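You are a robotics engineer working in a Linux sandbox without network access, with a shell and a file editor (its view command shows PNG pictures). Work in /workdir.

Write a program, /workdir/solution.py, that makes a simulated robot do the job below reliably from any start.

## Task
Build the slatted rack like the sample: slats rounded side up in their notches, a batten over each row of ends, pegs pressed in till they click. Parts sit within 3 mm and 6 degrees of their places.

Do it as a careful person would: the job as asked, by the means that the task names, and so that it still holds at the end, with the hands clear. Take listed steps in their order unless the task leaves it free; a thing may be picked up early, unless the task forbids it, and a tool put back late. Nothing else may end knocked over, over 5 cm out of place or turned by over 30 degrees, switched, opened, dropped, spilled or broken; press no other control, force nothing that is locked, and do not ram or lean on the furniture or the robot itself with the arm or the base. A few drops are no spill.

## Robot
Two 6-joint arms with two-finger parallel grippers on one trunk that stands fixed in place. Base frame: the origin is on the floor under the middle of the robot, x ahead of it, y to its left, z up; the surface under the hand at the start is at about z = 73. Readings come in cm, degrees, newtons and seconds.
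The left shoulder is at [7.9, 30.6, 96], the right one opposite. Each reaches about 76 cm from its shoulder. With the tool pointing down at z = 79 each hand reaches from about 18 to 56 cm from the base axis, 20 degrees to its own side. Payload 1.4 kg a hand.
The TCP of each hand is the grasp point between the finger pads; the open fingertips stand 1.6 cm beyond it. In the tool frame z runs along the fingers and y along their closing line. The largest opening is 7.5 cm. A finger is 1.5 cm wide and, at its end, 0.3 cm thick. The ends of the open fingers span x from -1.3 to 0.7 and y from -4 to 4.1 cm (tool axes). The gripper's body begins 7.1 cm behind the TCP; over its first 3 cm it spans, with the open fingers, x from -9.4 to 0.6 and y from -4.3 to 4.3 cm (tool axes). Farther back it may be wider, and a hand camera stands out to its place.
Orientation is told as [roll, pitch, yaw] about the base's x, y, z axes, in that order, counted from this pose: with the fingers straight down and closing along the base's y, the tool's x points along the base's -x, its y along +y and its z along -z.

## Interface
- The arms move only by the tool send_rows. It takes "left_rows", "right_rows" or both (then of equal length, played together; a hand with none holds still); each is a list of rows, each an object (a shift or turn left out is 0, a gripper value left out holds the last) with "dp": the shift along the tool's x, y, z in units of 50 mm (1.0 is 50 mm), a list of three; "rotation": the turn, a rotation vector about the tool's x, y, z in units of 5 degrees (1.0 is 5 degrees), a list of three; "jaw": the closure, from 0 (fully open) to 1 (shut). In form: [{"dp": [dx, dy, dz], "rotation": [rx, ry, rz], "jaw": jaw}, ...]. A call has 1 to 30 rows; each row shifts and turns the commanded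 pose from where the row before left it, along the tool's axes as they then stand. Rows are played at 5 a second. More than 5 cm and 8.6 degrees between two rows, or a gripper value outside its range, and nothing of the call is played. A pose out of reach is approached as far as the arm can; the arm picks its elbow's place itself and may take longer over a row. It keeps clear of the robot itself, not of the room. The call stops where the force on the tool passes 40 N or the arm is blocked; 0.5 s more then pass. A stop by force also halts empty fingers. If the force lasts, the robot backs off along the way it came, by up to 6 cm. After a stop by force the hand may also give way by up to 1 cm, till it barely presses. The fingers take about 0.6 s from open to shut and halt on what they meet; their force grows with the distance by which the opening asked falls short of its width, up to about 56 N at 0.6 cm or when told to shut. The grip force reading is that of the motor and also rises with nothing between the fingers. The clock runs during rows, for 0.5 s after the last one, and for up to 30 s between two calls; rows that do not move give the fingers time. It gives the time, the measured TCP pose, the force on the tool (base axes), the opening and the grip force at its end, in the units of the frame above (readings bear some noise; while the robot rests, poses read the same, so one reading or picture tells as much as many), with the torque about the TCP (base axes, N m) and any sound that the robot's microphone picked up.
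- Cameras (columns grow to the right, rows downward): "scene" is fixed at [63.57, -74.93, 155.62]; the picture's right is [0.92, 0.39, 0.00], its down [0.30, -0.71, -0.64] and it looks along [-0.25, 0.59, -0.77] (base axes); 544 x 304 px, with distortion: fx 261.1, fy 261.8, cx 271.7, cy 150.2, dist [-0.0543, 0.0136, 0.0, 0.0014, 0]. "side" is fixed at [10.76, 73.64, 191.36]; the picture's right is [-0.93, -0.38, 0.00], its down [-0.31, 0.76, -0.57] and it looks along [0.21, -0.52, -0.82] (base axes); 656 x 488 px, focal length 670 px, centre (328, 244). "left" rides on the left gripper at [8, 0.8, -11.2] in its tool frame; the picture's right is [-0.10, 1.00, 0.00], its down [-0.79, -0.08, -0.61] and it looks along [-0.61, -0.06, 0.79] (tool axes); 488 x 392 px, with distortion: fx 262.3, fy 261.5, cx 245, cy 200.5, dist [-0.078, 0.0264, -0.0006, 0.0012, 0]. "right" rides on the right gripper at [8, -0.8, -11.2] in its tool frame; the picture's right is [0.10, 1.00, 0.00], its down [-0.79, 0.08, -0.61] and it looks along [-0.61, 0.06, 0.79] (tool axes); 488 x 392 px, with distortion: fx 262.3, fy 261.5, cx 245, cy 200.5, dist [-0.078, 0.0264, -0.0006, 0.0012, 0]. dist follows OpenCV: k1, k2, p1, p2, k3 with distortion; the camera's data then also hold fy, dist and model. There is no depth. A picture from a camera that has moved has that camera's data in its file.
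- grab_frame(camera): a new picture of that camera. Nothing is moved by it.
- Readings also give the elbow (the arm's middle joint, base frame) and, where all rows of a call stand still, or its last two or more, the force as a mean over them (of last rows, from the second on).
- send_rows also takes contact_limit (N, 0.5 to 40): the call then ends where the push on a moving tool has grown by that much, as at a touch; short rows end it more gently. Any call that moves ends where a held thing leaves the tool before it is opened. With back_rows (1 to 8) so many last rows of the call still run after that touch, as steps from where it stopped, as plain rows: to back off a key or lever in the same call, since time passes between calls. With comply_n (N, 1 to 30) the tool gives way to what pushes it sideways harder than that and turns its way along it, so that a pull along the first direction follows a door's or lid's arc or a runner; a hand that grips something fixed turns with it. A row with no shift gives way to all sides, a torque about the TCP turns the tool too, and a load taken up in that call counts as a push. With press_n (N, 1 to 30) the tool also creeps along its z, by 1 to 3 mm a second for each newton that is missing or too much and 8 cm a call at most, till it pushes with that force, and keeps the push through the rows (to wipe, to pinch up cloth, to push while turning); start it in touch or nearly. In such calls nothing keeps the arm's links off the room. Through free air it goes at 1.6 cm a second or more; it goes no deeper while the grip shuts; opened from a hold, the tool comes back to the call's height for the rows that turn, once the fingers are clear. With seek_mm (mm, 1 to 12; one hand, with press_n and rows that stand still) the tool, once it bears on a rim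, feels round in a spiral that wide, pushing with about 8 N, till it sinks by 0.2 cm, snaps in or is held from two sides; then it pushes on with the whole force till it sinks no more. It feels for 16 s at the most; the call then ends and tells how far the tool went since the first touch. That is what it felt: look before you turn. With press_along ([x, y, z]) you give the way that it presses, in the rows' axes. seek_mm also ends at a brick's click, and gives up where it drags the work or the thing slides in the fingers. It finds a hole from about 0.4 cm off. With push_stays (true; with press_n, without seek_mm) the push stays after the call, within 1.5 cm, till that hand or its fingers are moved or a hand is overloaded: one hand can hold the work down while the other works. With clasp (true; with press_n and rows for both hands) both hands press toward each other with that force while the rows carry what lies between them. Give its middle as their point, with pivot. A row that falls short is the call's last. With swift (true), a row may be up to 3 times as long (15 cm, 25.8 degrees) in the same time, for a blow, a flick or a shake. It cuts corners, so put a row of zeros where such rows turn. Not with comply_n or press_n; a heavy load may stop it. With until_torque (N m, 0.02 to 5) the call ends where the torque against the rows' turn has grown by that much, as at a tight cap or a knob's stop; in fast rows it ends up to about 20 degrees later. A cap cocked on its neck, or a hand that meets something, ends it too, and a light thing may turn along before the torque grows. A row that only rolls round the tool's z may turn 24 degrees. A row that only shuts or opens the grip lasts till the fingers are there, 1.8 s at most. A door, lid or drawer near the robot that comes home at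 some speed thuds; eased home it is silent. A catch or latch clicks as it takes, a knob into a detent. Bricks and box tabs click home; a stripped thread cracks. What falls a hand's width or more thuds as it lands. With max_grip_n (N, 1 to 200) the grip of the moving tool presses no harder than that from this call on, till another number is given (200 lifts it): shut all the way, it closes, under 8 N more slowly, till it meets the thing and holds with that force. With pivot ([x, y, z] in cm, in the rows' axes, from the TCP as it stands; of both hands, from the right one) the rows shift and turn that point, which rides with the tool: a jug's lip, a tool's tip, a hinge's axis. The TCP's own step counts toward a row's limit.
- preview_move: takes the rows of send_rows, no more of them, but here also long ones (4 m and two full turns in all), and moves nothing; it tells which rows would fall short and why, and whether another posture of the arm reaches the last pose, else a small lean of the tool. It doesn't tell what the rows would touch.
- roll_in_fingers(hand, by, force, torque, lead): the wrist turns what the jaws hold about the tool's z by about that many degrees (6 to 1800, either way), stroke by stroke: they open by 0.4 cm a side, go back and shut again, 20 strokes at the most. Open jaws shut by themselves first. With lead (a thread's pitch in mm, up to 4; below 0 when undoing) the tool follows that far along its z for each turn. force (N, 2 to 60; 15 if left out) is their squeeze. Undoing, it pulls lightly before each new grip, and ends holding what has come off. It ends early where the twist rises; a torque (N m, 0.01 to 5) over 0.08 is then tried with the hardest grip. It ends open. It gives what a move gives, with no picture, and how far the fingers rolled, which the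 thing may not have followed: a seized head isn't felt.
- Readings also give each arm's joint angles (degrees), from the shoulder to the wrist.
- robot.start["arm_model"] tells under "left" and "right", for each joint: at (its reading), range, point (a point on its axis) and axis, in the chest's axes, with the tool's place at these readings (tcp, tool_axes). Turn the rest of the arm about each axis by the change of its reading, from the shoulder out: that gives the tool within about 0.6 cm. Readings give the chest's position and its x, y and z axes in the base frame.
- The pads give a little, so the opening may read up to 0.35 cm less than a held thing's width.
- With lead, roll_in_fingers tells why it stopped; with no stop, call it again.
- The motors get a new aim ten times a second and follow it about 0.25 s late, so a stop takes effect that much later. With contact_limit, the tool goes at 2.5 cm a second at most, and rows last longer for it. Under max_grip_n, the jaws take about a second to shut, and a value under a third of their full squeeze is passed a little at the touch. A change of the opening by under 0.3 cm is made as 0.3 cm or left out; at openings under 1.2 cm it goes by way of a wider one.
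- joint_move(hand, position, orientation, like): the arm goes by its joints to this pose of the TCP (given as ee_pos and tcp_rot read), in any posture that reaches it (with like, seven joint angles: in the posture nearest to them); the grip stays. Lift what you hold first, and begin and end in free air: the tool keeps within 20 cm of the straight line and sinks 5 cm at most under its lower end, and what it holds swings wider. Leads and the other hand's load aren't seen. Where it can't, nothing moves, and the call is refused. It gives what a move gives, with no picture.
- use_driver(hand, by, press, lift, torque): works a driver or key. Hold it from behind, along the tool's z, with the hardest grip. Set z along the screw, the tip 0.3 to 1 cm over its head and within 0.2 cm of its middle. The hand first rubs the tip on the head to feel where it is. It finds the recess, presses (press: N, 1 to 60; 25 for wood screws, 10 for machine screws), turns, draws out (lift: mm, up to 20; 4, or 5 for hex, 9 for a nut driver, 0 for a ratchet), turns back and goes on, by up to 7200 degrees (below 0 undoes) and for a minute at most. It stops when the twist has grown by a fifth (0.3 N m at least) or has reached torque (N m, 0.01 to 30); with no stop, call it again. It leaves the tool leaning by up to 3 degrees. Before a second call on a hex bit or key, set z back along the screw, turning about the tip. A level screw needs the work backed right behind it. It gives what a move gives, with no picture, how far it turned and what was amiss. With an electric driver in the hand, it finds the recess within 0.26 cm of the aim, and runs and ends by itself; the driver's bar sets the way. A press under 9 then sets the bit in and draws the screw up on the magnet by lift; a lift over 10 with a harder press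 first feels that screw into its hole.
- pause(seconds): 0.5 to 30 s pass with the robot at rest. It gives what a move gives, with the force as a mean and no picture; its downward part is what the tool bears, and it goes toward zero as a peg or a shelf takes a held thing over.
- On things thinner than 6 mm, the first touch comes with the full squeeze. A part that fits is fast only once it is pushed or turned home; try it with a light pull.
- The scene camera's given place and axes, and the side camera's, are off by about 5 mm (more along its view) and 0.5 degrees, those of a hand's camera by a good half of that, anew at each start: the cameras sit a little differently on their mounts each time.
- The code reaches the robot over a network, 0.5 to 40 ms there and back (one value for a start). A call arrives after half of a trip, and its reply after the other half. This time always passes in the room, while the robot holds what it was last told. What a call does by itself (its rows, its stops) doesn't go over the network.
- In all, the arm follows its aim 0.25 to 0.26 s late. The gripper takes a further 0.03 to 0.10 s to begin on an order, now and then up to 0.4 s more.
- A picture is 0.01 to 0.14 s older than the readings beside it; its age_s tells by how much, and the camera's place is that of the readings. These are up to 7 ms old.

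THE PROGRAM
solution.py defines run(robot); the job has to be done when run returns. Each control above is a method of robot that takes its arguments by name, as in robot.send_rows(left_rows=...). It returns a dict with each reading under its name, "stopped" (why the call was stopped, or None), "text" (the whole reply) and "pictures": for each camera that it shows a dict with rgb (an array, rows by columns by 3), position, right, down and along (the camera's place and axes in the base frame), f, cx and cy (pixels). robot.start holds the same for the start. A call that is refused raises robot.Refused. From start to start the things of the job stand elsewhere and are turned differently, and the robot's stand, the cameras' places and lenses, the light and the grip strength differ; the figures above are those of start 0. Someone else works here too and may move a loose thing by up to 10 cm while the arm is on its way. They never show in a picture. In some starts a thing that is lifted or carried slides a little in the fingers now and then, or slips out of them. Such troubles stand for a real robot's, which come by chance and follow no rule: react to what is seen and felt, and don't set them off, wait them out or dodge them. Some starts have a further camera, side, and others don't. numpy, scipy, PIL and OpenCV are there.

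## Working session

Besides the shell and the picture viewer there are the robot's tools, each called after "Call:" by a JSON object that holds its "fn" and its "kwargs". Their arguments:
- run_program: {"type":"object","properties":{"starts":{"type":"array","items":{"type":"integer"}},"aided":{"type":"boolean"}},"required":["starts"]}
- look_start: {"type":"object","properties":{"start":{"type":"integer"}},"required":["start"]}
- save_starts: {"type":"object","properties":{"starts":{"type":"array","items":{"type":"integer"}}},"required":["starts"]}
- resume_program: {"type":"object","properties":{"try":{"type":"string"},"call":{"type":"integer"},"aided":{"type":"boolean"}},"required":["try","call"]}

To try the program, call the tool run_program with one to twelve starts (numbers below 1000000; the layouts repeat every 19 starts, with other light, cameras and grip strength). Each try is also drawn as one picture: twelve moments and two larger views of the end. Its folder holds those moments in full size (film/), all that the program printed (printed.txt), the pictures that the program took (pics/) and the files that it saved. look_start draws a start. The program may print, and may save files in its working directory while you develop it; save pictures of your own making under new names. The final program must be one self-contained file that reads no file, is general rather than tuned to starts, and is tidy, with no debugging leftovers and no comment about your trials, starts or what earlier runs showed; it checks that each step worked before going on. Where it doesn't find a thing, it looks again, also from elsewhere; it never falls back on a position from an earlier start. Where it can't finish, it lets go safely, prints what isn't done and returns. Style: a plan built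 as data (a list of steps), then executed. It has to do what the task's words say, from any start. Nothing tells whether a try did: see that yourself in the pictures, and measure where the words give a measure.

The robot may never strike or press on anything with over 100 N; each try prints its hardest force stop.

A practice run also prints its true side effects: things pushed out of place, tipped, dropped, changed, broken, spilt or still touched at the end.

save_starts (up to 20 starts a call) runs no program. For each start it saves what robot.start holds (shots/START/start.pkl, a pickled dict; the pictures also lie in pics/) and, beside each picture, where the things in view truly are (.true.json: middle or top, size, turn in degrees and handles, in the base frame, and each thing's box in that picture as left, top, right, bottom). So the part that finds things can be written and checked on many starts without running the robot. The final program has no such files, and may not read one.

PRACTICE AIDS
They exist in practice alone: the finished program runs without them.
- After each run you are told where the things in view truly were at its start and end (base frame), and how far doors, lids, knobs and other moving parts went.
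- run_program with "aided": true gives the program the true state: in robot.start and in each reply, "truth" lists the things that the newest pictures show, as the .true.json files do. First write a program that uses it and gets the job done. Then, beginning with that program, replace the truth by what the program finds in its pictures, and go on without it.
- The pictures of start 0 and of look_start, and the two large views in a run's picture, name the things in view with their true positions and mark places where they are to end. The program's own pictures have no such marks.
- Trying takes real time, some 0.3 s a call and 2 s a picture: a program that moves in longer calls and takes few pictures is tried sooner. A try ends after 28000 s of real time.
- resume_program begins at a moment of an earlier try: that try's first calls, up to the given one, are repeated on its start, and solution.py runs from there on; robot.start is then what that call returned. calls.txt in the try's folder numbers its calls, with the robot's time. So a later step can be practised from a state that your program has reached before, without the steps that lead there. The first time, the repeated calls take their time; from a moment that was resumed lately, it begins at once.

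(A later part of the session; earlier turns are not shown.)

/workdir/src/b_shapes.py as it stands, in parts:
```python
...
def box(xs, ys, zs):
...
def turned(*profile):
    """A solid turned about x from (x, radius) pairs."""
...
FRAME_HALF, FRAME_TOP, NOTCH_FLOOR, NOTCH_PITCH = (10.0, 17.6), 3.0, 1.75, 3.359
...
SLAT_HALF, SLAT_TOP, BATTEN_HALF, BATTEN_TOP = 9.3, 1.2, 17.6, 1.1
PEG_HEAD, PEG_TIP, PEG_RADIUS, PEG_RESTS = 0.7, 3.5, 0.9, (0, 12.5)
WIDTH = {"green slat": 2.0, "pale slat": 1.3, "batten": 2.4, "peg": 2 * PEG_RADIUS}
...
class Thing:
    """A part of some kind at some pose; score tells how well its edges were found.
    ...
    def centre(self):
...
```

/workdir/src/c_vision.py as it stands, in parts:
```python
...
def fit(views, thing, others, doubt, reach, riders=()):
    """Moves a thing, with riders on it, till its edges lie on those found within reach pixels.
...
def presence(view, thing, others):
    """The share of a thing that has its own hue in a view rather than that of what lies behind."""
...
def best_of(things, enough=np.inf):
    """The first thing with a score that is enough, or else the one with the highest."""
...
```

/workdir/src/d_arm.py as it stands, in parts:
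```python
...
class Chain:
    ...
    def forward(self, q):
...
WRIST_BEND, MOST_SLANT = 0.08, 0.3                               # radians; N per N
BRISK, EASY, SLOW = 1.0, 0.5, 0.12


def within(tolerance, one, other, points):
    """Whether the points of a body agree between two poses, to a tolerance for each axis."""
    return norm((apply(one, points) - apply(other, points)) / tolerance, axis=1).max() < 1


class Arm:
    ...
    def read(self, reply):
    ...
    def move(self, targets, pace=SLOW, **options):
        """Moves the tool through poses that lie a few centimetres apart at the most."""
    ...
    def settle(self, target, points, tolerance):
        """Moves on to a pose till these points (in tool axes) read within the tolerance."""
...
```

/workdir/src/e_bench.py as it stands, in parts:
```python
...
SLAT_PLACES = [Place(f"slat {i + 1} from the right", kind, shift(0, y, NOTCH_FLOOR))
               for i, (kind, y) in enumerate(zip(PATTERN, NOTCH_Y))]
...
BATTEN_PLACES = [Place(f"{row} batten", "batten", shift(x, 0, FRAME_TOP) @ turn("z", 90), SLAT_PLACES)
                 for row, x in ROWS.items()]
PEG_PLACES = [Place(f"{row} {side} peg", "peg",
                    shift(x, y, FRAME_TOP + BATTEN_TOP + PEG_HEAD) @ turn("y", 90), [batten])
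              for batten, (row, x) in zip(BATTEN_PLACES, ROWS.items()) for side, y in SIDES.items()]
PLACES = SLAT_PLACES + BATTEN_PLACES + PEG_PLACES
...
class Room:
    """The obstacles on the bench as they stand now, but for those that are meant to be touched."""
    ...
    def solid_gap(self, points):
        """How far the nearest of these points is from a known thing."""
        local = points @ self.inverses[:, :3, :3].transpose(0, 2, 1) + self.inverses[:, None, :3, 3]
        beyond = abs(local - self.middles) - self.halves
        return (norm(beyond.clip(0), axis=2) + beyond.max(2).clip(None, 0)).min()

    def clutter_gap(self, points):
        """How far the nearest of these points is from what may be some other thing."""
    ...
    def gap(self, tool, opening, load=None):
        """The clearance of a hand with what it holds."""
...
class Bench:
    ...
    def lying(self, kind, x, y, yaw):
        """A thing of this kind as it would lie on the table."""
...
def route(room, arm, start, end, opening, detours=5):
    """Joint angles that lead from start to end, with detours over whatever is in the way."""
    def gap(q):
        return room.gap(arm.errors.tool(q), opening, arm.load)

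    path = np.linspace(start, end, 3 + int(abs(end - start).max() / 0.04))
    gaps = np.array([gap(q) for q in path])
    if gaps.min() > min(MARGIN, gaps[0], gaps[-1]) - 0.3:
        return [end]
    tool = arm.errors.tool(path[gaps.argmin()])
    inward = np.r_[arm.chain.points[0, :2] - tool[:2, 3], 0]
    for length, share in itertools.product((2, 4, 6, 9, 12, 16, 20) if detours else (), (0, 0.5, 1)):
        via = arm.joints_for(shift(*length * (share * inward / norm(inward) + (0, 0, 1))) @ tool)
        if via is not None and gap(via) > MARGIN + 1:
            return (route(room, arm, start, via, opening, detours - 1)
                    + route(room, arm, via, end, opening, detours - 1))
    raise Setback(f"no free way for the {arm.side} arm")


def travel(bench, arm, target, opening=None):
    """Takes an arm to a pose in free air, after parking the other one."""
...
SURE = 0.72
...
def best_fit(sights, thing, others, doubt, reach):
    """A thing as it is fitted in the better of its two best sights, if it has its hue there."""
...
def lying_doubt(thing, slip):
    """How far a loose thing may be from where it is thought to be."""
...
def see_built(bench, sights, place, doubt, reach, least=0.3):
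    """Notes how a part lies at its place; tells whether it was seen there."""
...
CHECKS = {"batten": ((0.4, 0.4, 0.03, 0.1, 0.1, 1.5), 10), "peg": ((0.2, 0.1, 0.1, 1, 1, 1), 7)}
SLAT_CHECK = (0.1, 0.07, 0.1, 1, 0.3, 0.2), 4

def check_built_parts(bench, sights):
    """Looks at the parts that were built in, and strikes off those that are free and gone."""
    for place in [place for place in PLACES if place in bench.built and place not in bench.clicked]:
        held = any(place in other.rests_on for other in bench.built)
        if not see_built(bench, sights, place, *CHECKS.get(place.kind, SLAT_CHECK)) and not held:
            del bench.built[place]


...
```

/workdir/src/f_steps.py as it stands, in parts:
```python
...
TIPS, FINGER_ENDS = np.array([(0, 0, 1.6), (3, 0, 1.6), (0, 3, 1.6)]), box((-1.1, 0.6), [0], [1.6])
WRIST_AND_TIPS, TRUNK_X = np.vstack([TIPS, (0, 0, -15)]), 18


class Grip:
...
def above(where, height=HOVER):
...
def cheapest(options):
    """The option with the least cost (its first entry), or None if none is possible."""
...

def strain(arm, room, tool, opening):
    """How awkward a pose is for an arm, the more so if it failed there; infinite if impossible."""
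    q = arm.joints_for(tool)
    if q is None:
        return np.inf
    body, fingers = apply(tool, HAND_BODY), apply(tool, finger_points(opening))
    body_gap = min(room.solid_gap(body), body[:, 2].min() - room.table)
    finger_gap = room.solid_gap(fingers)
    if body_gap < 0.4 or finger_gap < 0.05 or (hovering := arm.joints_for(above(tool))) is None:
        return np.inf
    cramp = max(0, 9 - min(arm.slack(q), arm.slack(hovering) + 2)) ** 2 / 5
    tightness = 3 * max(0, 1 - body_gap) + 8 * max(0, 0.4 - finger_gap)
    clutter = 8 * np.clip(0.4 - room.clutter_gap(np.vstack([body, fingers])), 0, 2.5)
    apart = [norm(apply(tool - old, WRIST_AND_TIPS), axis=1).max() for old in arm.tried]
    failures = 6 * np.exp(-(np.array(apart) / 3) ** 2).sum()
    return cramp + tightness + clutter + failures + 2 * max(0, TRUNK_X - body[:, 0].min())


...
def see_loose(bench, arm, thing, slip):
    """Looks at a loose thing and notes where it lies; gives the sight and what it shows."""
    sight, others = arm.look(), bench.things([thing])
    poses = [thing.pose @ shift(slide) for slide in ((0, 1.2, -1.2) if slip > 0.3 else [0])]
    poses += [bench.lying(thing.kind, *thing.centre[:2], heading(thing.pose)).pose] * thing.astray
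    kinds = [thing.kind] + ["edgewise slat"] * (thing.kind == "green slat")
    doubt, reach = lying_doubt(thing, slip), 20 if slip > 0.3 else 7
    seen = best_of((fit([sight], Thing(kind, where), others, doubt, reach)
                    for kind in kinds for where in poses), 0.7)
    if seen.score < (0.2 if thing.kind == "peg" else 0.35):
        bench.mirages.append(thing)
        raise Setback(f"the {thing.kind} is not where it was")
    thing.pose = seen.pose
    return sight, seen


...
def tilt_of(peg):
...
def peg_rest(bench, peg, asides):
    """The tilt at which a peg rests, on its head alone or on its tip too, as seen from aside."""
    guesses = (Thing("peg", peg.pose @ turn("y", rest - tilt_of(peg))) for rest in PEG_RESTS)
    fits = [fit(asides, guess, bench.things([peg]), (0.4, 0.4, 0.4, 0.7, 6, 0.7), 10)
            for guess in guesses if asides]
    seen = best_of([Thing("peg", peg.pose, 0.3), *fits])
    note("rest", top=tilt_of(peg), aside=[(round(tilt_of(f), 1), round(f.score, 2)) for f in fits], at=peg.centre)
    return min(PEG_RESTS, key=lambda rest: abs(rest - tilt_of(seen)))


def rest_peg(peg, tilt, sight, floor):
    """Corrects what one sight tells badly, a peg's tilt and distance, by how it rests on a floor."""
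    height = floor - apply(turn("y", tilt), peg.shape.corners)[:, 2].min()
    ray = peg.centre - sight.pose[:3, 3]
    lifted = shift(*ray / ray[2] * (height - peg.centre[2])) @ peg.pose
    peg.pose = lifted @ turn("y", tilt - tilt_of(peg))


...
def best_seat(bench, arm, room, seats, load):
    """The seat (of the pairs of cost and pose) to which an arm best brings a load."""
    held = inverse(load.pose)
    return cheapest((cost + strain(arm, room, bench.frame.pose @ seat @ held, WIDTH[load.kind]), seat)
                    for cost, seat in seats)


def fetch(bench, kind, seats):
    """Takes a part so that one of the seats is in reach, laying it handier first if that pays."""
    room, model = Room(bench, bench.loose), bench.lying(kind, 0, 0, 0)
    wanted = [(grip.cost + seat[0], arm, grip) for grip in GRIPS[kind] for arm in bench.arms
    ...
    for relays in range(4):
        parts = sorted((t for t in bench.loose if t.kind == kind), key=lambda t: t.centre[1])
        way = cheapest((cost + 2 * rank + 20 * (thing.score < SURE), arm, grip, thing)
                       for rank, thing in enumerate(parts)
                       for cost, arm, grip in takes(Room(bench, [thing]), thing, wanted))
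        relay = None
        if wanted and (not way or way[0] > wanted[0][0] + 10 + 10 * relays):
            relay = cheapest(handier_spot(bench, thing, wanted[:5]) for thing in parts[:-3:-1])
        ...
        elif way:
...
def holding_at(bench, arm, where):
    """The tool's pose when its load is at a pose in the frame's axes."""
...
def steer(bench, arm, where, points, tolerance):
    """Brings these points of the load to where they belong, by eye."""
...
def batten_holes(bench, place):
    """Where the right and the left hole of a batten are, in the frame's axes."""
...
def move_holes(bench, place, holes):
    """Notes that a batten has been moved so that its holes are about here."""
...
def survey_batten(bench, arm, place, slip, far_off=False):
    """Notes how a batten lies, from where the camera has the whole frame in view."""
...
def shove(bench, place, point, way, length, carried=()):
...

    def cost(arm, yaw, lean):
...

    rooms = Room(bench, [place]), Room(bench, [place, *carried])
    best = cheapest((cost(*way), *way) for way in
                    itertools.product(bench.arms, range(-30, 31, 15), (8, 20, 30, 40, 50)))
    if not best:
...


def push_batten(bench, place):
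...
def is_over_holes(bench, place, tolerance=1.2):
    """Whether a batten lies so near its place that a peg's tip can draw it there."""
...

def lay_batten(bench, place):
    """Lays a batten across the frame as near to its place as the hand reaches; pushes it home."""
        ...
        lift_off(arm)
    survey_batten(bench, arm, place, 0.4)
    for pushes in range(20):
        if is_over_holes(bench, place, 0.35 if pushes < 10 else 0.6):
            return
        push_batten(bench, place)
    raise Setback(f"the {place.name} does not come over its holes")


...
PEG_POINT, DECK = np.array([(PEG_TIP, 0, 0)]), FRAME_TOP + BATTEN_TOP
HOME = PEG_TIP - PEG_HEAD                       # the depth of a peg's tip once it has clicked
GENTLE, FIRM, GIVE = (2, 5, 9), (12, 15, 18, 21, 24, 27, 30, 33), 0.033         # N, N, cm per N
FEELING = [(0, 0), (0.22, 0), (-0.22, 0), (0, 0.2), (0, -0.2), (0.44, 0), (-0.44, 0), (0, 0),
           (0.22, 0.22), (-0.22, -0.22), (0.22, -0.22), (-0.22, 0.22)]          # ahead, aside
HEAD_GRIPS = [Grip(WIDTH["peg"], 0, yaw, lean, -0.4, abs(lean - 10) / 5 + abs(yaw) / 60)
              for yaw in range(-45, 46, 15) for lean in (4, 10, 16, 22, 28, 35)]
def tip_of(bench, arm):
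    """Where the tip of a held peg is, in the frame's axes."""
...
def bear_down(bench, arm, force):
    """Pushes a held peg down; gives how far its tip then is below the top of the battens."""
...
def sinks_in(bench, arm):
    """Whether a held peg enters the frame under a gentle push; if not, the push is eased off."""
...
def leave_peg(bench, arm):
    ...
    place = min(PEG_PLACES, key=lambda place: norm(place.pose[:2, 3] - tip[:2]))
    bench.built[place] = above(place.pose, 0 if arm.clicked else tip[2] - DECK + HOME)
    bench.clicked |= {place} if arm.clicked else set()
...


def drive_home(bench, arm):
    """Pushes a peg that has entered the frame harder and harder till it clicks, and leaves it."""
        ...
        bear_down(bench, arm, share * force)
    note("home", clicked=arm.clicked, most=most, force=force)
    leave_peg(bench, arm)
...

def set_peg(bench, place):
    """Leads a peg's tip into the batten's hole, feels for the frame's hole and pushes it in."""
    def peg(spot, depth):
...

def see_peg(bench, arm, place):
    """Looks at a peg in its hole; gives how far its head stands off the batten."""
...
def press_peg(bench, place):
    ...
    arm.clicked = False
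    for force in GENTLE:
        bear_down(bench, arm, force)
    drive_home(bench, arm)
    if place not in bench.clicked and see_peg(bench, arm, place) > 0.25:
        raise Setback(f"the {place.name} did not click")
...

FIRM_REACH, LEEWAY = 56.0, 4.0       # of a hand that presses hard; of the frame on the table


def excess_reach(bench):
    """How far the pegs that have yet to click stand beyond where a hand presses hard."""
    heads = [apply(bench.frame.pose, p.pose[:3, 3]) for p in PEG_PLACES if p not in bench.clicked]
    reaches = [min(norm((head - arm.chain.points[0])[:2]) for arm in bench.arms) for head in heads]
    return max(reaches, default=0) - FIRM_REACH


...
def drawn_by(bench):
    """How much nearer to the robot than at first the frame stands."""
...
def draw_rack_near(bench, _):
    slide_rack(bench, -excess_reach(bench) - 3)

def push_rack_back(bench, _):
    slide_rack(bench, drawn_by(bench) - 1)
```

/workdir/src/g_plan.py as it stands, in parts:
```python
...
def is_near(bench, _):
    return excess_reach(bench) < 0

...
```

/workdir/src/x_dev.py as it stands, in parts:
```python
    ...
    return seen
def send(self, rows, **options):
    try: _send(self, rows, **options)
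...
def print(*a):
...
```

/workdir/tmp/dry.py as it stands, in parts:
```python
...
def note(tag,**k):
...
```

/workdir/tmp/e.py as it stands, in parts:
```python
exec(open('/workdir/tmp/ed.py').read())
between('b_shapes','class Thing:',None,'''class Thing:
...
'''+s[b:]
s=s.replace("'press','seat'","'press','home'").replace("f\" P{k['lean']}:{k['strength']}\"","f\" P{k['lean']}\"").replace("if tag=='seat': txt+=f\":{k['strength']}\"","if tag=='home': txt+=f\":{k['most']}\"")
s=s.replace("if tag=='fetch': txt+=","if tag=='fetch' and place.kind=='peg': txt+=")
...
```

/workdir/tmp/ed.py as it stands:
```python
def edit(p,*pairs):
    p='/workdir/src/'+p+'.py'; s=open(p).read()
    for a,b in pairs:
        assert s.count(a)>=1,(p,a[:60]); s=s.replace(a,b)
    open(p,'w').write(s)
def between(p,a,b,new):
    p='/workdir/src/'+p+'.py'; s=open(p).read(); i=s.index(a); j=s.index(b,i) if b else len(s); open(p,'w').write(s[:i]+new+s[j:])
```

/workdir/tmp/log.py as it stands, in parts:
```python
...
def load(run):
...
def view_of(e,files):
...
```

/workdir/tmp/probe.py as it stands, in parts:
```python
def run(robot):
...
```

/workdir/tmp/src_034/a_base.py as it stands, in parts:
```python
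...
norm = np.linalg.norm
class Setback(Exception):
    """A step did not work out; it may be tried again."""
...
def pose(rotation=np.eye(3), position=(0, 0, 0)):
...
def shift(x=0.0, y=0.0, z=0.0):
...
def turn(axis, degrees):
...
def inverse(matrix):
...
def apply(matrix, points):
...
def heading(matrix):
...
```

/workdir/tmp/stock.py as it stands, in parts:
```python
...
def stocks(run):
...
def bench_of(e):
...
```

```bash
cd /workdir && cat > tmp/v6.py <<'E'
exec(open('/workdir/tmp/log.py').read().split("if __name__")[0])
np.set_printoptions(precision=2,suppress=True,linewidth=220)
from multiprocessing import Pool
def one(run):
    L,files=load(run); by={}; out=[]
    for e in L:
        if e['tag']=='fit' and e['kind']=='peg' and e['doubt'][0] in(0.7,0.3) and e['doubt'][1]==e['doubt'][0]: by.setdefault(e['number'],e)
    tr={e['shot']:e['truth'] for e in L if e['tag']=='look'}
    for n,e in by.items():
        v=view_of(e,files); g=Thing('peg',e['guess']); others=[Thing(*o) for o in e['others']]; slip=e['doubt'][0]
        seen=best_of((fit([v],Thing('peg',g.pose@shift(s)),others,lying_doubt(g,slip),20 if slip>.3 else 7) for s in ((0,1.2,-1.2) if slip>.3 else [0])),.7)
        t=[t for t in tr[n] or [] if 'peg' in t['name'] and norm(np.array(t['centre'][:2])-seen.centre[:2])<5]
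        out.append((slip,bool(t),round(float(seen.score),2),round(float(presence(v,seen,others)),2),run[2:3]+run[9:],n))
    return out
R=sum(Pool(2).map(one,[d.split('/')[1] for d in sorted(glob.glob('runs/03[45]*'))]),[])
for slip in(.7,.3):
    T=sorted(r[2:] for r in R if r[0]==slip and r[1]); print(slip,len(T),T[:8],np.percentile([t[0] for t in T],[10,25,50]),sorted(t[1] for t in T)[:8]); print('  false',[r[2:] for r in R if r[0]==slip and not r[1]])
L,_=load('035_start18')
for e in L:
    if e['tag']=='look' and e['shot'] in(117,119,121): print([t for t in e['truth'] if 'peg' in t['name']][-1])
E
OMP_NUM_THREADS=1 python tmp/v6.py; sed -n 215,323p src/c_vision.py
```

```text
0.7 49 [(0.42, 1.0, '415', 296), (0.45, 1.0, '420', 118), (0.45, 1.0, '424', 183), (0.46, 1.0, '414', 131), (0.49, 1.0, '415', 386), (0.5, 1.0, '418', 121), (0.51, 1.0, '517', 149), (0.51, 1.0, '521', 181)] [0.5  0.58 0.7 ] [1.0, 1.0, 1.0, 1.0, 1.0, 1.0, 1.0, 1.0]
  false [(0.27, 0.01, '521', 265), (0.4, 0.0, '521', 289), (0.4, 0.1, '521', 303), (0.35, 0.0, '521', 327), (0.22, 0.0, '521', 351), (0.34, 0.0, '521', 375)]
0.3 49 [(0.37, 1.0, '415', 297), (0.39, 1.0, '414', 132), (0.41, 1.0, '415', 384), (0.42, 1.0, '414', 143), (0.45, 1.0, '415', 338), (0.5, 1.0, '414', 153), (0.54, 1.0, '418', 160), (0.55, 1.0, '521', 204)] [0.49 0.62 0.69] [1.0, 1.0, 1.0, 1.0, 1.0, 1.0, 1.0, 1.0]
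  false [(0.33, 0.01, '521', 266), (0.47, 0.02, '521', 290), (0.18, 0.0, '521', 304), (0.29, 0.0, '521', 328), (0.4, 0.0, '521', 352), (0.3, 0.0, '521', 376)]
{'name': 'wooden peg', 'centre': [25.1, -6.0, 73.5], 'size': [1.8, 1.8, 4.2], 'yaw': -179.0, 'tilt': 67, 'foot_top_z': [71.7, 75.3]}
{'name': 'wooden peg', 'centre': [25.4, -5.8, 77.9], 'size': [1.8, 1.8, 4.2], 'yaw': -179.0, 'tilt': 67, 'foot_top_z': [76.1, 79.8]}
{'name': 'wooden peg', 'centre': [42.3, -14.6, 79.8], 'size': [1.8, 1.8, 4.2], 'yaw': -125.0, 'tilt': 10, 'foot_top_z': [77.5, 82.0]}

def presence(view, thing, others):
    """The share of a thing that has its own hue in a view rather than that of what lies behind."""
    middle = np.mean(thing.shape.solids[0], axis=0)
    points = apply(inverse(view.pose) @ thing.pose, middle + 0.6 * (thing.shape.points - middle))
    pixels = view.pixels(np.vstack([points[view.shows(points)], points[:1]]))
    own, behind = (paint(scene, view.pose[:3, 3], view.rays(pixels))[1] @ OPPONENT[1:].T
                   for scene in ([thing, *others], others))
    seen = hues(view.sample(pixels[:, None])[:, 0, :3])
    votes = norm(seen - own, axis=1) < norm(seen - behind, axis=1)
    votes = votes[norm(own - behind, axis=1) > 0.25]
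    return (votes.sum() + 2) / (len(votes) + 4)


def ring_marks(view, slat):
    """How dark the rings of a slat's nodes are along its right edge, its middle and its left edge."""
    half, top = slat.shape.corners.max(0)[1:]
    points = box(np.arange(-6, 6, 0.04), (-0.75 * half, 0, 0.75 * half), [top - 0.1])
    points[:, 2] -= 0.3 * (points[:, 1] / half) ** 2
    points, stretch = apply(inverse(view.pose) @ slat.pose, points), np.ones((15, 1))
    light = np.log(view.sample(view.pixels(points).reshape(-1, 3, 2))[..., 1])
    clear = cv2.erode(view.shows(points).reshape(-1, 3).astype(np.uint8), stretch)
    return (cv2.morphologyEx(light, cv2.MORPH_BLACKHAT, stretch) * clear).max(0)


def best_of(things, enough=np.inf):
    """The first thing with a score that is enough, or else the one with the highest."""
    best = None
    for thing in things:
        if best is None or thing.score > best.score:
            best = thing
        if best.score > enough:
            break
    return best


def likeness(view, kind):
    """For each pixel: from 1 for the colour of this kind of part to -1 for another."""
    hue, wanted = hues(view.image) - TABLE_HUE, OPPONENT[1:] @ SHAPES[kind].colour - TABLE_HUE
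    amount = hue @ wanted / (wanted @ wanted)
    aside = abs(hue @ (wanted[1], -wanted[0])) / (wanted @ wanted) / np.maximum(amount, 0.7)
    like = ((amount - 0.35) / 0.25).clip(0, 1) * ((0.6 - aside) / 0.2).clip(0, 1)
    if kind in ("pale slat", "peg"):
        red = view.image[..., 0]
        glint = red / cv2.morphologyEx(red, cv2.MORPH_OPEN, np.ones((19, 19))) * (red > 200)
        like = np.maximum(like, ((glint - 1.15) / 0.15).clip(0, 1) * (hue[..., 0] > -0.15))
    return 2 * like - 1


def novelty(view, kind, scene):
    """The likeness to a kind of part, as far as the things of a scene do not account for it."""
    rows, columns = view.hidden.shape
    pixels = box(np.arange(1, columns, 3), np.arange(1, rows, 3), [0])[:, :2]
    depth, colour = paint(scene, view.pose[:3, 3], view.rays(pixels))
    layers = np.c_[colour @ OPPONENT[1:].T, np.isfinite(depth)].reshape(-1, (rows + 1) // 3, 3)
    layers = cv2.resize(layers.transpose(1, 0, 2), (columns, rows), interpolation=cv2.INTER_NEAREST)
    expected, seen, own = layers[..., :2], hues(view.image), OPPONENT[1:] @ SHAPES[kind].colour
    nearer = ((norm(seen - expected, axis=2) - norm(seen - own, axis=2)) / 0.08).clip(-1, 1)
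    like = likeness(view, kind)
    telling = norm(expected - own, axis=2) > 0.15
    return np.where(layers[..., 2], np.minimum(like, nearer) * telling, like)


def floor_grid(region, cell, height):
    xs, ys = (np.arange(low, high, cell) for low, high in region)
    return np.stack(np.meshgrid(xs, ys, [height], indexing="ij"), -1)[:, :, 0]


def chart(view, values, grid, others):
    """Per-pixel values laid out on a grid of points; 0 where these are hidden or out of view."""
    seen_from = inverse(view.pose)
    taken = [apply(seen_from @ thing.pose, solid) for thing in others for solid in thing.shape.solids]
    values = (values * (view.hidden + view.cover(taken) == 0)).astype(np.float32)
    points = apply(seen_from, grid.reshape(-1, 3))
    pixels = view.pixels(points).astype(np.float32).reshape(*grid.shape[:2], 2)
    return cv2.remap(values, pixels, None, cv2.INTER_LINEAR) * view.shows(points).reshape(grid.shape[:2])


def stencil(kind, yaw, cell):
    """A kind's outline from above, as weights that are positive in it and negative around it."""
    half = int((norm(SHAPES[kind].corners[:, :2], axis=1).max() + 1.2) / cell)
    inside = np.zeros((2 * half + 1, 2 * half + 1), np.uint8)
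    for solid in SHAPES[kind].solids:
        outline = (apply(turn("z", yaw), solid)[:, 1::-1] / cell + half) * 16
        cv2.fillConvexPoly(inside, cv2.convexHull(outline.astype(np.int32)), 1, shift=4)
    distance = cv2.distanceTransform(1 - inside, cv2.DIST_L2, 3) * cell
    around = (distance > 0.2) & (distance < 1.1)
    return ((inside / inside.sum() - around / around.sum()) / 2).astype(np.float32)


def spot(views, maps, kind, others, height, region, most):
    """Likely places (x, y, yaw, likelihood) of a kind of part, from its likeness in each view."""
    cell, yaws = {"frame": (0.5, range(-45, 46, 3)), "batten": (0.4, range(-90, 90, 2)),
                  "peg": (0.2, range(0, 360, 15))}.get(kind, (0.3, range(-90, 90, 3)))
    grid = floor_grid(region, cell, height)
    votes = np.array([chart(view, values, grid, others) for view, values in zip(views, maps)])
    weights = [(30 / norm(grid - view.pose[:3, 3], axis=2)) ** 6 for view in views] * (votes != 0)
    votes = ((votes * weights).sum(0) / (weights.sum(0) + 1e-9)).astype(np.float32)
    scores = np.array([cv2.filter2D(votes, -1, stencil(kind, yaw, cell), borderType=0)
                       for yaw in yaws])
    best, places = scores.max(0), []
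    while len(places) < most and best.max() > 0.3:
        i, j = np.unravel_index(best.argmax(), best.shape)
        x, y, yaw = *grid[i, j, :2], yaws[scores[:, i, j].argmax()]
        places.append((x, y, yaw, best[i, j]))
        local = apply(inverse(shift(x, y) @ turn("z", yaw)), grid)
        best[(abs(local) < abs(SHAPES[kind].corners).max(0) + (1.0, 0.6, np.inf)).all(2)] = 0
    return places
```

```bash
cd /workdir && cat > tmp/v7.py <<'E'
exec(open('/workdir/tmp/stock.py').read().split("if __name__=='__main__':\n    R=")[0])
def one(run):
    out,files=stocks(run); res=[]
    for e,views,tr in out[1:][-3:]:
        b=bench_of(e); sights=[view_of(f,files) for f in views.values()]; log=[]
        globals()['note']=lambda tag,**k: log.append(k)
        fr=[t for t in tr if 'frame' in t['name']][0]; F=shift(*fr['centre'][:2],73)@turn('z',fr['yaw']+90)
        pegs=[apply(inverse(F),t['centre']) for t in tr if 'peg' in t['name']]
        for p in PEG_PLACES:
            if p.rests_on[0] not in b.built: continue
            true=[x[2] for x in pegs if norm(x[:2]-p.pose[:2,3])<1 and x[2]>2]
            had=b.built.get(p); b.built[p]=p.pose
            ok=see_built(b,sights,p,*CHECKS['peg'])
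            res.append((bool(true),round(float(log[-1]['score']),2),round(float(b.built[p][2,3]-p.pose[2,3]),1),true and round(float(true[0])-3.4,1),run[2:3]+run[9:],e['shot']))
            if had is None: del b.built[p]
    return res
R=sum(Pool(2).map(one,[d.split('/')[1] for d in sorted(glob.glob('runs/03[45]*'))]),[])
T=sorted(r[1:] for r in R if r[0]); Fa=sorted(r[1:] for r in R if not r[0])
print(len(T),T[:14],np.percentile([t[0] for t in T],[25,50,75])); print(len(Fa),Fa[-8:]); print(np.percentile([t[1]-t[2] for t in T if t[0]>.3],[0,10,50,90,100]))
E
OMP_NUM_THREADS=1 python tmp/v7.py; cat tmp/u8.py
```

```text
60 [(0.66, 1.2, 1.1, '417', 174), (0.67, -0.0, -0.1, '418', 285), (0.67, 0.2, 0.0, '415', 464), (0.67, 0.8, 1.1, '417', 194), (0.68, -0.1, 0.0, '415', 464), (0.68, -0.1, 0.0, '424', 245), (0.68, -0.0, 0.8, '414', 168), (0.71, -0.1, -0.1, '424', 255), (0.72, -0.0, 0.0, '424', 255), (0.73, -0.3, 0.0, '418', 265), (0.73, 0.1, 0.1, '517', 243), (0.74, -0.5, -0.1, '421', 160), (0.74, -0.0, -0.1, '424', 245), (0.74, -0.0, 0.0, '424', 245)] [0.75 0.8  0.85]
36 [(0.35, -0.4, [], '517', 243), (0.39, 0.3, [], '420', 200), (0.4, -0.0, [], '417', 174), (0.41, 0.6, [], '417', 194), (0.43, -0.4, [], '517', 264), (0.49, -0.5, [], '517', 243), (0.51, -0.1, [], '421', 183), (0.63, -0.1, [], '421', 160)]
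[-0.8 -0.3  0.   0.1  0.2]
"""scores of the check of seated slats, in stocks (joint views) and in the after-look"""
exec(open('/workdir/tmp/stock.py').read().split("def one(")[0])
def state(tr,b,place):
    f=[t for t in tr if 'frame' in t['name']][-1]; F=shift(*(np.array(f['centre'])-(0,0,1.5)))@turn('z',(f['yaw']+180)%180-90)
    c=apply(F@place.pose,(0,0,.6)); ts=[t for t in tr if 'slat' in t['name']]
    t=min(ts,key=lambda t:norm(t['centre']-c)); d=t['centre']-c
    return 'none' if norm(d)>2.2 else 'ok' if norm(d[:2])<.35 and abs(d[2])<.2 and t['tilt']<2 else 'bad'
def one(run):
    out,files=stocks(run); res=[]
    for e,views,tr in out[1:7]:
        b=bench_of(e); sights=[view_of(f,files) for f in views.values()]
        if any(p.kind=='batten' for p in b.built): continue
        good=[s for s,f in zip(sights,views.values()) if fit_frame(b,s,b.frame.pose,(.02,.02,.02,.05,.05,.05),2).score>.3]
        for p in SLAT_PLACES:
            st=state(tr,b,p)
            if st=='none' and p not in b.built: continue
            th=Thing(p.kind,b.frame.pose@p.pose); oth=b.things([p]); oth=[o for o in oth if o.kind=='frame' or norm(o.centre-th.centre)>2.5]
            def merit(s):
                c=apply(inverse(s.pose)@th.pose,th.shape.corners); return s.shows(c).mean()**3/norm(c.mean(0))
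            vs=sorted(good,key=merit)[-3:]
            r=fit(vs,th,oth,(0.1,0.07,0.1,1,0.3,0.2),4); m=apply(r.pose,SLAT_ENDS)-apply(th.pose,SLAT_ENDS)
            res.append(('stock',st,run[9:],e['shot'],p.name[5],r.score,abs(m).max(0)))
    L,files=load(run)
    for e in L:
        if e['tag']=='look': tr=e['truth']
        if e['tag']=='place': name=e['name']
        if e['tag']=='fit' and tuple(e['doubt'])==(0.2,0.2,0.3,3,2,1) and e['number']!=getattr(one,'n',0):
            one.n=e['number']; p=[p for p in SLAT_PLACES if name.endswith(p.name)][0]; v=view_of(e,files); th=Thing(e['kind'],e['guess'])
            r=fit([v],th,[Thing(*o) for o in e['others']],(0.1,0.07,0.1,1,0.3,0.2),4); m=apply(r.pose,SLAT_ENDS)-apply(th.pose,SLAT_ENDS)
            res.append(('after',state(tr,None,p),run[9:],e['number'],p.name[5],r.score,abs(m).max(0)))
    return res
if __name__=='__main__':
    R=sum(Pool(2).map(one,[d.split('/')[1] for d in sorted(glob.glob(f'runs/{sys.argv[1]}*'))]),[])
    for k in('stock','after'):
        for st in('ok','bad','none'):
            v=sorted([r for r in R if r[:2]==(k,st)],key=lambda r:r[5]*(1 if st=='ok' else -1))
            if v: print(k,st,len(v),np.percentile([r[5] for r in v],[10,50]),np.percentile([r[6] for r in v],98,axis=0),' '.join(f'{r[2]}/{r[3]}#{r[4]}:{r[5]:.2f},z{r[6][2]:.1f}' for r in v[:7]))
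```

```bash
cd /workdir && cp -r src tmp/src_035 && cat > tmp/e40.py <<'E'
exec(open('/workdir/tmp/ed.py').read())
edit('d_arm',
('''BRISK, EASY, SLOW = 1.0, 0.5, 0.12
''','''BRISK, EASY, SLOW = 1.0, 0.5, 0.12
BASE_PLATE = (16.4, 43.5, 85.2)      # its front, sides and top, with the room that the robot keeps
GRIPPER_HULL = box(np.linspace(-8.9, 0.5, 5), (-1, 0, 1), np.linspace(-12, -3.2, 5))
CAMERA_HULL = turned((4, 1), (7.2, 1.9), (9.8, 1.5), (10.4, 0)) - (0, 0, 11.5)
'''),
('''def within(tolerance''','''def outside(beyond):
    """The least distance from a box, of points that lie this far beyond its faces."""
    return (norm(beyond.clip(0), axis=-1) + beyond.max(-1).clip(None, 0)).min()


def within(tolerance'''),
('''    def send(self, rows''','''    def base_gap(self, q, opening):
        """How far the hand is from where the robot would stop it to spare its own base."""
        hull = np.vstack([GRIPPER_HULL * (1, 4.4 + opening / 5, 1), CAMERA_HULL])
        return outside(abs(apply(self.chain.forward(q), hull)) - BASE_PLATE)

    def send(self, rows'''))
edit('e_bench',
('''        beyond = abs(local - self.middles) - self.halves
        return (norm(beyond.clip(0), axis=2) + beyond.max(2).clip(None, 0)).min()
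''','''        return outside(abs(local - self.middles) - self.halves)
'''),
('''        return room.gap(arm.errors.tool(q), opening, arm.load)
''','''        return min(room.gap(arm.errors.tool(q), opening, arm.load), arm.base_gap(q, opening))
'''),
('''    inward = np.r_[arm.chain.points[0, :2] - tool[:2, 3], 0]
    for length, share in itertools.product((2, 4, 6, 9, 12, 16, 20) if detours else (), (0, 0.5, 1)):
''','''    inward = np.r_[arm.chain.points[0, :2] - tool[:2, 3], 0]
    lengths = (2, 4, 6, 9, 12, 16, 20) if detours else ()
    for length, share in itertools.product(lengths, (0, 0.5, 1, -1)):
'''),
('''SLAT_CHECK = (0.1, 0.07''','''SLAT_CHECK = (0.05, 0.07'''),
('''    """Looks at the parts that were built in, and strikes off those that are free and gone."""
    for place in [place for place in PLACES if place in bench.built and place not in bench.clicked]:
        held = any(place in other.rests_on for other in bench.built)
        if not see_built(bench, sights, place, *CHECKS.get(place.kind, SLAT_CHECK)) and not held:
            del bench.built[place]
''','''    """Strikes off the built-in parts that are free and gone, and notes pegs that stand in holes."""
    for place in [place for place in SLAT_PLACES + BATTEN_PLACES if place in bench.built]:
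        held = any(place in other.rests_on for other in bench.built)
        if not see_built(bench, sights, place, *CHECKS.get(place.kind, SLAT_CHECK)) and not held:
            del bench.built[place]
    for place in PEG_PLACES:
        if place.rests_on[0] in bench.built and place not in bench.clicked:
            least = 0.55 if place in bench.built else 0.68
            bench.built.setdefault(place, place.pose)
            if not see_built(bench, sights, place, *CHECKS["peg"], least):
                del bench.built[place]
'''))
edit('f_steps',
('''WRIST_AND_TIPS, TRUNK_X = np.vstack([TIPS, (0, 0, -15)]), 18
''','''WRIST_AND_TIPS = np.vstack([TIPS, (0, 0, -15)])
'''),
('''    cramp = max(0, 9''','''    base_gap = min(arm.base_gap(q, opening), arm.base_gap(hovering, opening))
    if base_gap < 0.3:
        return np.inf
    cramp = max(0, 9'''),
('''    tightness = 3 * max(0, 1 - body_gap) + 8 * max(0, 0.4 - finger_gap)
''','''    tightness = 3 * max(0, 1 - body_gap) + 8 * max(0, 0.4 - finger_gap) + 5 * max(0, 2 - base_gap)
'''),
(''' + failures + 2 * max(0, TRUNK_X - body[:, 0].min())''',''' + failures'''),
('''    poses += [bench.lying(thing.kind, *thing.centre[:2], heading(thing.pose)).pose] * thing.astray
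''','''    if thing.astray:
        poses.append(bench.lying(thing.kind, *thing.centre[:2], heading(thing.pose)).pose)
'''),
('''    seen = best_of((fit([sight], Thing(kind, where), others''','''    seen = best_of((best_fit([sight], Thing(kind, where), others'''),
('''(0.2 if thing.kind == "peg" else 0.35)''','''(0.25 if thing.kind == "peg" else 0.35)'''),
('''    """The tilt at which a peg rests, on its head alone or on its tip too, as seen from aside."""''',
'''    """The tilt of a peg as seen from aside: on its head alone, on its tip too, or over an edge."""'''),
('''    return min(PEG_RESTS, key=lambda rest: abs(rest - tilt_of(seen)))
''','''    tilt = 1.15 * tilt_of(seen)
    return tilt if tilt > PEG_RESTS[1] + 5 else min(PEG_RESTS, key=lambda rest: abs(rest - tilt))
'''),
('''apply(turn("y", tilt), peg.shape.corners)[:, 2].min()''','''apply(turn("y", tilt), peg.shape.solids[0])[:, 2].min()'''),
('''        parts = sorted((t for t in bench.loose if t.kind == kind), key=lambda t: t.centre[1])
        way = cheapest((cost + 2 * rank + 20 * (thing.score < SURE), arm, grip, thing)
                       for rank, thing in enumerate(parts)
''','''        parts = sorted((t for t in bench.loose if t.kind == kind), key=lambda t: t.centre[1])
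        if kind == "peg" and relays == 0:
            parts = [peg for peg in parts if is_in_lane(bench, peg)] or parts
        way = cheapest((cost + 2 * rank + 20 * (thing.score < SURE), arm, grip, thing)
                       for rank, thing in enumerate(parts)
'''),
('''def fetch(bench, kind, seats):''','''def is_in_lane(bench, thing):
    """Whether a thing lies where the rack will be drawn to."""
    ahead, aside, _ = apply(inverse(bench.frame.pose), thing.centre)
    return ahead < 0 and abs(aside) < FRAME_HALF[1] + 4 and thing.centre[0] > 28


def fetch(bench, kind, seats):'''),
('''    best = cheapest((cost(*way), *way) for way in
                    itertools.product(bench.arms, range''','''    free = [arm for arm in bench.arms if not arm.load]
    best = cheapest((cost(*way), *way) for way in
                    itertools.product(free, range'''),
('''    survey_batten(bench, arm, place, 0.4)
    for pushes in range(20):
        if is_over_holes(bench, place, 0.35 if pushes < 10 else 0.6):
            return
        push_batten(bench, place)
    raise Setback(f"the {place.name} does not come over its holes")
''','''    survey_batten(bench, arm, place, 0.4)
    align_batten(bench, place)
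'''),
('''def lay_batten(bench, place):''','''def align_batten(bench, place):
    for pushes in range(20):
        if is_over_holes(bench, place, 0.35 if pushes < 10 else 0.6):
            return
        push_batten(bench, place)
    raise Setback(f"the {place.name} does not come over its holes")


def lay_batten(bench, place):'''),
('''above(place.pose, 0 if arm.clicked else tip[2] - DECK + HOME)''','''above(place.pose, 0 if arm.clicked else max(0.2, tip[2] - DECK + HOME))'''),
)
between('f_steps','def set_peg(bench, place):','def see_peg(bench, arm, place):','''def peg_at(seat, spot, depth):
    """The pose of a peg, turned like its seat, with its tip this far below the battens' top."""
    return pose(seat[:3, :3], (*spot, DECK + PEG_TIP - depth))


def hand_axes(arm, seat):
    """The directions ahead of and aside from a hand that holds a peg at a seat."""
    ahead = np.cross((seat @ inverse(arm.load.pose))[:3, 1], (0, 0, 1))[:2]
    return np.array([ahead, (-ahead[1], ahead[0])]) / norm(ahead)


def dip(bench, arm, where, depth):
    """Brings a held peg exactly to a pose, and lowers it from there."""
    tool = holding_at(bench, arm, where)
    arm.move([tool], touching=True)
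    arm.settle(tool, apply(arm.load.pose, PEG_POINT), (0.12, 0.12, 0.3))
    arm.move([above(tool, -depth)], touching=True)


def enter_batten(bench, arm, place, seat):
    """Pecks at the batten till a held peg's tip is in its hole; gives by how much it aimed off."""
    (batten,), end = place.rests_on, int(place.pose[1, 3] > 0)
    for error in np.outer(PECKS, hand_axes(arm, seat)[0]):
        aim = batten_holes(bench, batten)[end, :2] + error
        travel(bench, arm, holding_at(bench, arm, peg_at(seat, aim, -2.5)))
        steer(bench, arm, peg_at(seat, aim, -0.6), PEG_POINT, (0.15, 0.15, 0.25))
        dip(bench, arm, peg_at(seat, aim, -0.6), 1.05)
        note("dip", at=tip_of(bench, arm) - (*aim, DECK), error=error)
        if bear_down(bench, arm, 3) > 0.4:
            holes = batten_holes(bench, batten)
            holes[end, :2] = place.pose[:2, 3]
            move_holes(bench, batten, holes)
            return error
        arm.move([above(arm.tool, 1), above(arm.tool, 2.5)], touching=True)
        survey_batten(bench, arm, batten, 0.5)
        if not is_over_holes(bench, batten):
            align_batten(bench, batten)
    raise Setback("the peg does not go into the batten's hole")


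def enter_frame(bench, arm, seat, spot):
    """Feels about a spot for the frame's hole, with a held peg's tip in the batten."""
    for offset in FEELING @ hand_axes(arm, seat):
        dip(bench, arm, peg_at(seat, spot + offset, 0.7), 0.7)
        if sinks_in(bench, arm):
            return
    arm.move([above(arm.tool, 1.5), above(arm.tool, 3)], touching=True)
    raise Setback("the peg does not go into the frame's hole")


def set_peg(bench, place):
    """Stands a peg through the batten into the frame, and pushes it in as far as the hand can."""
    survey_batten(bench, bench.arms[int(place.pose[1, 3] > 0)], place.rests_on[0], 0.4)
    if not is_over_holes(bench, place.rests_on[0]):
        return
    seats = [above(place.pose, 0.25) @ turn("x", angle) for angle in range(0, 360, 15)]
    outward = place.pose[:2, 3] / norm(place.pose[:2, 3])       # from there the frame is in view
    arm, seat = fetch(bench, "peg", [(2.5 * (1 - seat[:2, 2] @ outward), seat) for seat in seats])
    arm.clicked = False
    error = enter_batten(bench, arm, place, seat)
    enter_frame(bench, arm, seat, place.pose[:2, 3] + 0.7 * error)
    drive_home(bench, arm)


''')
edit('f_steps',
('''HEAD_GRIPS = ''','''PECKS = 0, 0.25, -0.25, 0, 0.5, -0.5
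HEAD_GRIPS = '''),
('''    for force in GENTLE:
        bear_down(bench, arm, force)
    drive_home(bench, arm)
    if place not''','''    if max(bear_down(bench, arm, force) for force in GENTLE) < BATTEN_TOP + 0.3:
        bear_down(bench, arm, 0)
        enter_frame(bench, arm, bench.built[place], place.pose[:2, 3])
    drive_home(bench, arm)
    if place not'''),
('''FIRM_REACH, LEEWAY = 56.0, 4.0       # of a hand that presses hard; of the frame on the table
''','''EASY_REACH, LEEWAY, STROKE = 47.0, 3.0, 9.0      # of a hand; of the frame's place; of one slide
FRONT_EDGE = box([-FRAME_HALF[0]], np.linspace(-FRAME_HALF[1], FRAME_HALF[1], 30), [1])
'''),
('''def excess_reach(bench):
    """How far the pegs that have yet to click stand beyond where a hand presses hard."""
''','''def wanted_draw(bench):
    """How much nearer the pegs that have yet to click should be, as far as there is room."""
'''),
('''    return max(reaches, default=0) - FIRM_REACH
''','''    room, draw = Room(bench, [bench.frame, *bench.built]), 0
    while draw < max(reaches, default=0) - EASY_REACH:
        edge = apply(bench.frame.pose @ shift(-draw), FRONT_EDGE)
        if min(room.solid_gap(edge) - 2, room.clutter_gap(edge)) < 1.5:
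            break
        draw += 0.5
    return draw
'''),
('''-excess_reach(bench) - 3)''','''-min(wanted_draw(bench), STROKE))'''),
('''drawn_by(bench) - 1)''','''min(drawn_by(bench) - 0.5, STROKE))'''))
edit('g_plan',('''excess_reach(bench) < 0''','''wanted_draw(bench) < LEEWAY'''))
E
python tmp/e40.py && python tmp/mk.py && sed -i "s/if tag=='home': txt+=f\":{k\['most'\]}\"/if tag=='home': txt+=f\":{k['most']}q{k['q3']:.0f}\"/" tmp/dry.py && sed -i 's/note("home", clicked=arm.clicked,/note("home", q3=np.degrees(arm.q[2]), clicked=arm.clicked,/' src/f_steps.py && python tmp/mk.py && OMP_NUM_THREADS=1 python tmp/dry.py
```

```text
0 (15): (3) (2) (0) r-30/1:32q132 r30/6:26q40 (8) r-30/4:30q70 [r-10,0/5] r-39/4:24q41 P10:27q60 (8) 20s
1 (15): (9) (2) (2) (2) (2) r30/5:32q101 [r30,0/2] l-39/5:32q101 (9) (8) r30/5:31q77 [r10,0/7] l30/5:29q62 (9) (8) 20s
2 (15): (4) (2) (2) r-39/1:32q129 r-30/3:25q62 (9) r30/7:30q77 [r38,0/11] r-39/5:18q47 P10:28q68 (8) 17s
3 (15): (5) (2) (2) (1) r30/7:32q118 [r-10,0/3] r-39/5:24q47 P10:32q89 (9) (3) [r25,0/7] r-39/3:31q86 [r10,0/18] r-39/4:24q51 P10:29q69 (9) 27s
4 (15): (8) (2) (2) (2) (1) r30/5:32q102 [r10,0/2] l-39/5:28q108 (9) (9) r30/5:32q81 [r30,0/13] l-39/1:29q74 (9) (8) 22s
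5 (15): (8) (2) (2) (2) (1) r30/5:32q88 [r-10,0/3] r-39/6:24q52 P10:31q86 (9) (4) r30/5:30q71 [r30,0/18] l30/5:28q56 (9) (3) 21s
6 (15): (8) (2) (2) (2) (1) [r-10,0/2] r-39/7:32q115 [r-10,0/3] r-39/6:25q60 (9) (7) [r30,0/7] r30/7:31q78 [r30,0/2] l-39/1:29q71 (9) (6) 27s
7 (15): [l42,25/8] (4) (2) (2) r30/5:32q104 r-39/6:24q58 P10:32q102 (7) r30/5:28q65 [r-10,0/7] r-30/6:11q49 P10:28q65 (6) 19s
8 (15): (1) (1) r30/5:32q113 [r-10,0/2] r-39/5:28q72 (9) [r10,0/2] r-39/3:32q79 [r10,0/7] l30/5:29q73 (8) 20s
9 (15): (5) (2) (2) (1) r30/5:32q106 [r-10,0/2] l-39/5:32q120 (9) (4) [r30,0/6] l-39/7:23q42 P10:30q80 [r10,0/17] r-39/5:23q44 P10:29q70 (9) (3) 30s
10 (15): [l22,0/1] r30/5:32q121 [r-10,0/5] l-39/5:32q142 (6) [r-10,0/6] r30/7:28q56 [r-10,0/15] l30/5:32q83 (6) 25s
11 (15): (8) (2) (2) (2) (1) [l25,0/7] r-39/7:31q118 [r10,0/2] l-39/5:32q114 (9) (6) r30/7:29q62 [r-10,0/6] l30/5:30q70 (9) (5) 23s
12 (15): [l42,25/22] (9) (2) (2) (2) (2) r30/5:32q90 [r10,0/2] l-39/5:32q115 (9) (5) r30/7:30q77 [r-10,0/6] r-39/5:18q46 P10:28q68 (9) (4) 25s
13 (15): (8) (2) (2) (2) (1) r-39/3:32q115 r-39/2:25q60 (9) (7) r-30/5:32q84 [r10,0/5] r-39/4:25q56 (9) (6) 17s
14 (15): (4) (2) (2) r-39/1:31q128 l30/5:32q119 (9) r-30/2:28q59 r-30/6:12q44 P10:29q70 (8) 16s
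15 (15): (8) (2) (2) (2) (1) r-39/3:32q119 r30/9:24q43 P10:29q69 (9) (8) r30/7:29q63 [r30,0/3] l-30/2:29q62 (9) (7) 21s
16 (15): (1) (1) r-39/1:32q138 r-39/1:25q55 (8) r-39/1:32q90 l30/11:28q52 (8) 18s
17 (15): r-39/7:22q138 P10:32q102 [r-10,0/2] r-39/5:23q42 P10:32q118 (4) r30/7:29q61 [r-10,0/2] l-39/1:30q72 (3) 20s
18 (15): (4) (2) (2) r-39/1:30q132 r-30/3:20q62 P10:32q93 (9) r-39/1:29q72 [l-10,0/6] l30/5:28q55 (8) 21s
```

```bash
cd /workdir && cat > tmp/e41.py <<'E'
exec(open('/workdir/tmp/ed.py').read())
edit('f_steps',
('''def strain(arm, room, tool, opening):
    """How awkward a pose is for an arm, the more so if it failed there; infinite if impossible."""
''','''def strain(arm, room, tool, opening, fine=False):
    """How awkward a pose is for an arm, the more so if it failed there; infinite if impossible.

    Fine work wants a well bent elbow.
    """
'''),
('''    tightness = 3''','''    cramp += fine * max(0, 65 - np.degrees(q[2])) ** 2 / 25
    tightness = 3'''),
('''    held = inverse(load.pose)
    return cheapest((cost + strain(arm, room, bench.frame.pose @ seat @ held, WIDTH[load.kind]), seat)
                    for cost, seat in seats)
''','''    def effort(seat):
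        tool = bench.frame.pose @ seat @ inverse(load.pose)
        return strain(arm, room, tool, WIDTH[load.kind], fine=load.kind == "peg")

    return cheapest((cost + effort(seat), seat) for cost, seat in seats)
'''))
E
python tmp/e41.py && python tmp/mk.py && OMP_NUM_THREADS=1 python tmp/dry.py
```

```text
0 (15): (3) (2) (0) r-30/1:32q132 r-30/6:27q76 (8) r30/6:31q90 [r-10,0/5] r-39/4:25q61 (8) 20s
1 (15): (9) (2) (2) (2) (2) r30/5:32q101 [r30,0/2] l-39/5:32q101 (9) (8) r30/5:31q77 [r10,0/7] l30/6:31q91 (9) (8) 28s
2 (15): (4) (2) (2) r-39/1:32q129 r-30/3:25q62 (9) r30/7:30q77 [r38,0/12] r-30/6:11q66 P10:28q68 (8) 18s
3 (15): (5) (2) (2) (1) r30/7:32q118 [r-10,0/3] r-39/6:26q67 (9) (3) [r25,0/7] r-39/3:31q86 [r10,0/18] r-39/5:23q65 P10:29q69 (9) 30s
4 (15): (8) (2) (2) (2) (1) r30/5:32q102 [r10,0/2] l-39/5:28q108 (9) (9) r30/5:32q81 [r30,0/13] l-39/1:29q74 (9) (8) 22s
5 (15): (8) (2) (2) (2) (1) r30/5:32q88 [r-10,0/3] r-39/6:25q66 (9) (4) r30/5:30q71 [r30,0/18] l30/5:31q86 (9) (3) 22s
6 (15): (8) (2) (2) (2) (1) [r-10,0/2] r-39/7:32q115 [r-10,0/3] r-39/6:24q72 P10:29q74 (9) (7) [r30,0/7] r30/7:31q78 [r30,0/2] l-39/1:29q71 (9) (6) 31s
7 (15): [l42,25/8] (4) (2) (2) r30/5:32q104 r-39/7:19q67 P10:32q102 (7) r30/5:28q65 [r10,0/9] l30/7:30q72 (6) 18s
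8 (15): (1) (1) r30/5:32q113 [r-10,0/2] r-39/5:28q72 (9) [r10,0/2] r-39/3:32q79 [r10,0/7] l30/5:29q73 (8) 17s
9 (15): (5) (2) (2) (1) r30/5:32q106 [r-10,0/2] l-39/5:32q120 (9) (4) [r30,0/8] l-30/8:11q70 P10:30q80 [r25,0/18] l30/5:31q76 (9) (3) 30s
10 (15): [l22,0/1] r30/5:32q121 [r-10,0/5] l-39/5:32q142 (6) [r-10,0/6] r30/7:31q87 [r-10,0/15] l30/5:32q83 (6) 19s
11 (15): (8) (2) (2) (2) (1) [l25,0/7] r-39/7:31q118 [r10,0/2] l-39/5:32q114 (9) (6) r30/7:30q91 [r-10,0/6] l30/5:30q70 (9) (5) 23s
12 (15): [l42,25/22] (9) (2) (2) (2) (2) r30/5:32q90 [r10,0/2] l-39/5:32q115 (9) (5) r30/7:30q77 [r-10,0/7] r-30/6:11q65 P10:28q68 (9) (4) 21s
13 (15): (8) (2) (2) (2) (1) r-39/3:32q115 r-39/2:24q72 P10:29q74 (9) (7) r-30/5:32q84 [r10,0/6] r-39/5:23q68 P10:28q69 (9) (6) 15s
14 (15): (4) (2) (2) r-39/1:31q128 l30/5:32q119 (9) r-30/2:29q84 r-30/10:11q50 P10:29q70 (8) 15s
15 (15): (8) (2) (2) (2) (1) r-39/3:32q119 [r-10,0/2] l-39/5:32q109 (9) (8) r30/5:32q89 [r30,0/3] l-30/2:29q86 (9) (7) 18s
16 (15): (1) (1) r-39/1:32q138 r-39/2:27q74 (8) r-39/1:32q90 l30/11:30q84 (8) 14s
17 (15): r-39/7:22q138 P10:32q102 [r-10,0/2] l-30/5:32q141 (6) r-39/3:29q76 [r-10,0/2] l-39/1:32q81 (5) 16s
18 (15): (4) (2) (2) r-39/1:30q132 r-30/3:20q62 P10:32q93 (9) r-39/1:29q72 [l-10,0/7] l30/6:29q86 (8) 14s
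```

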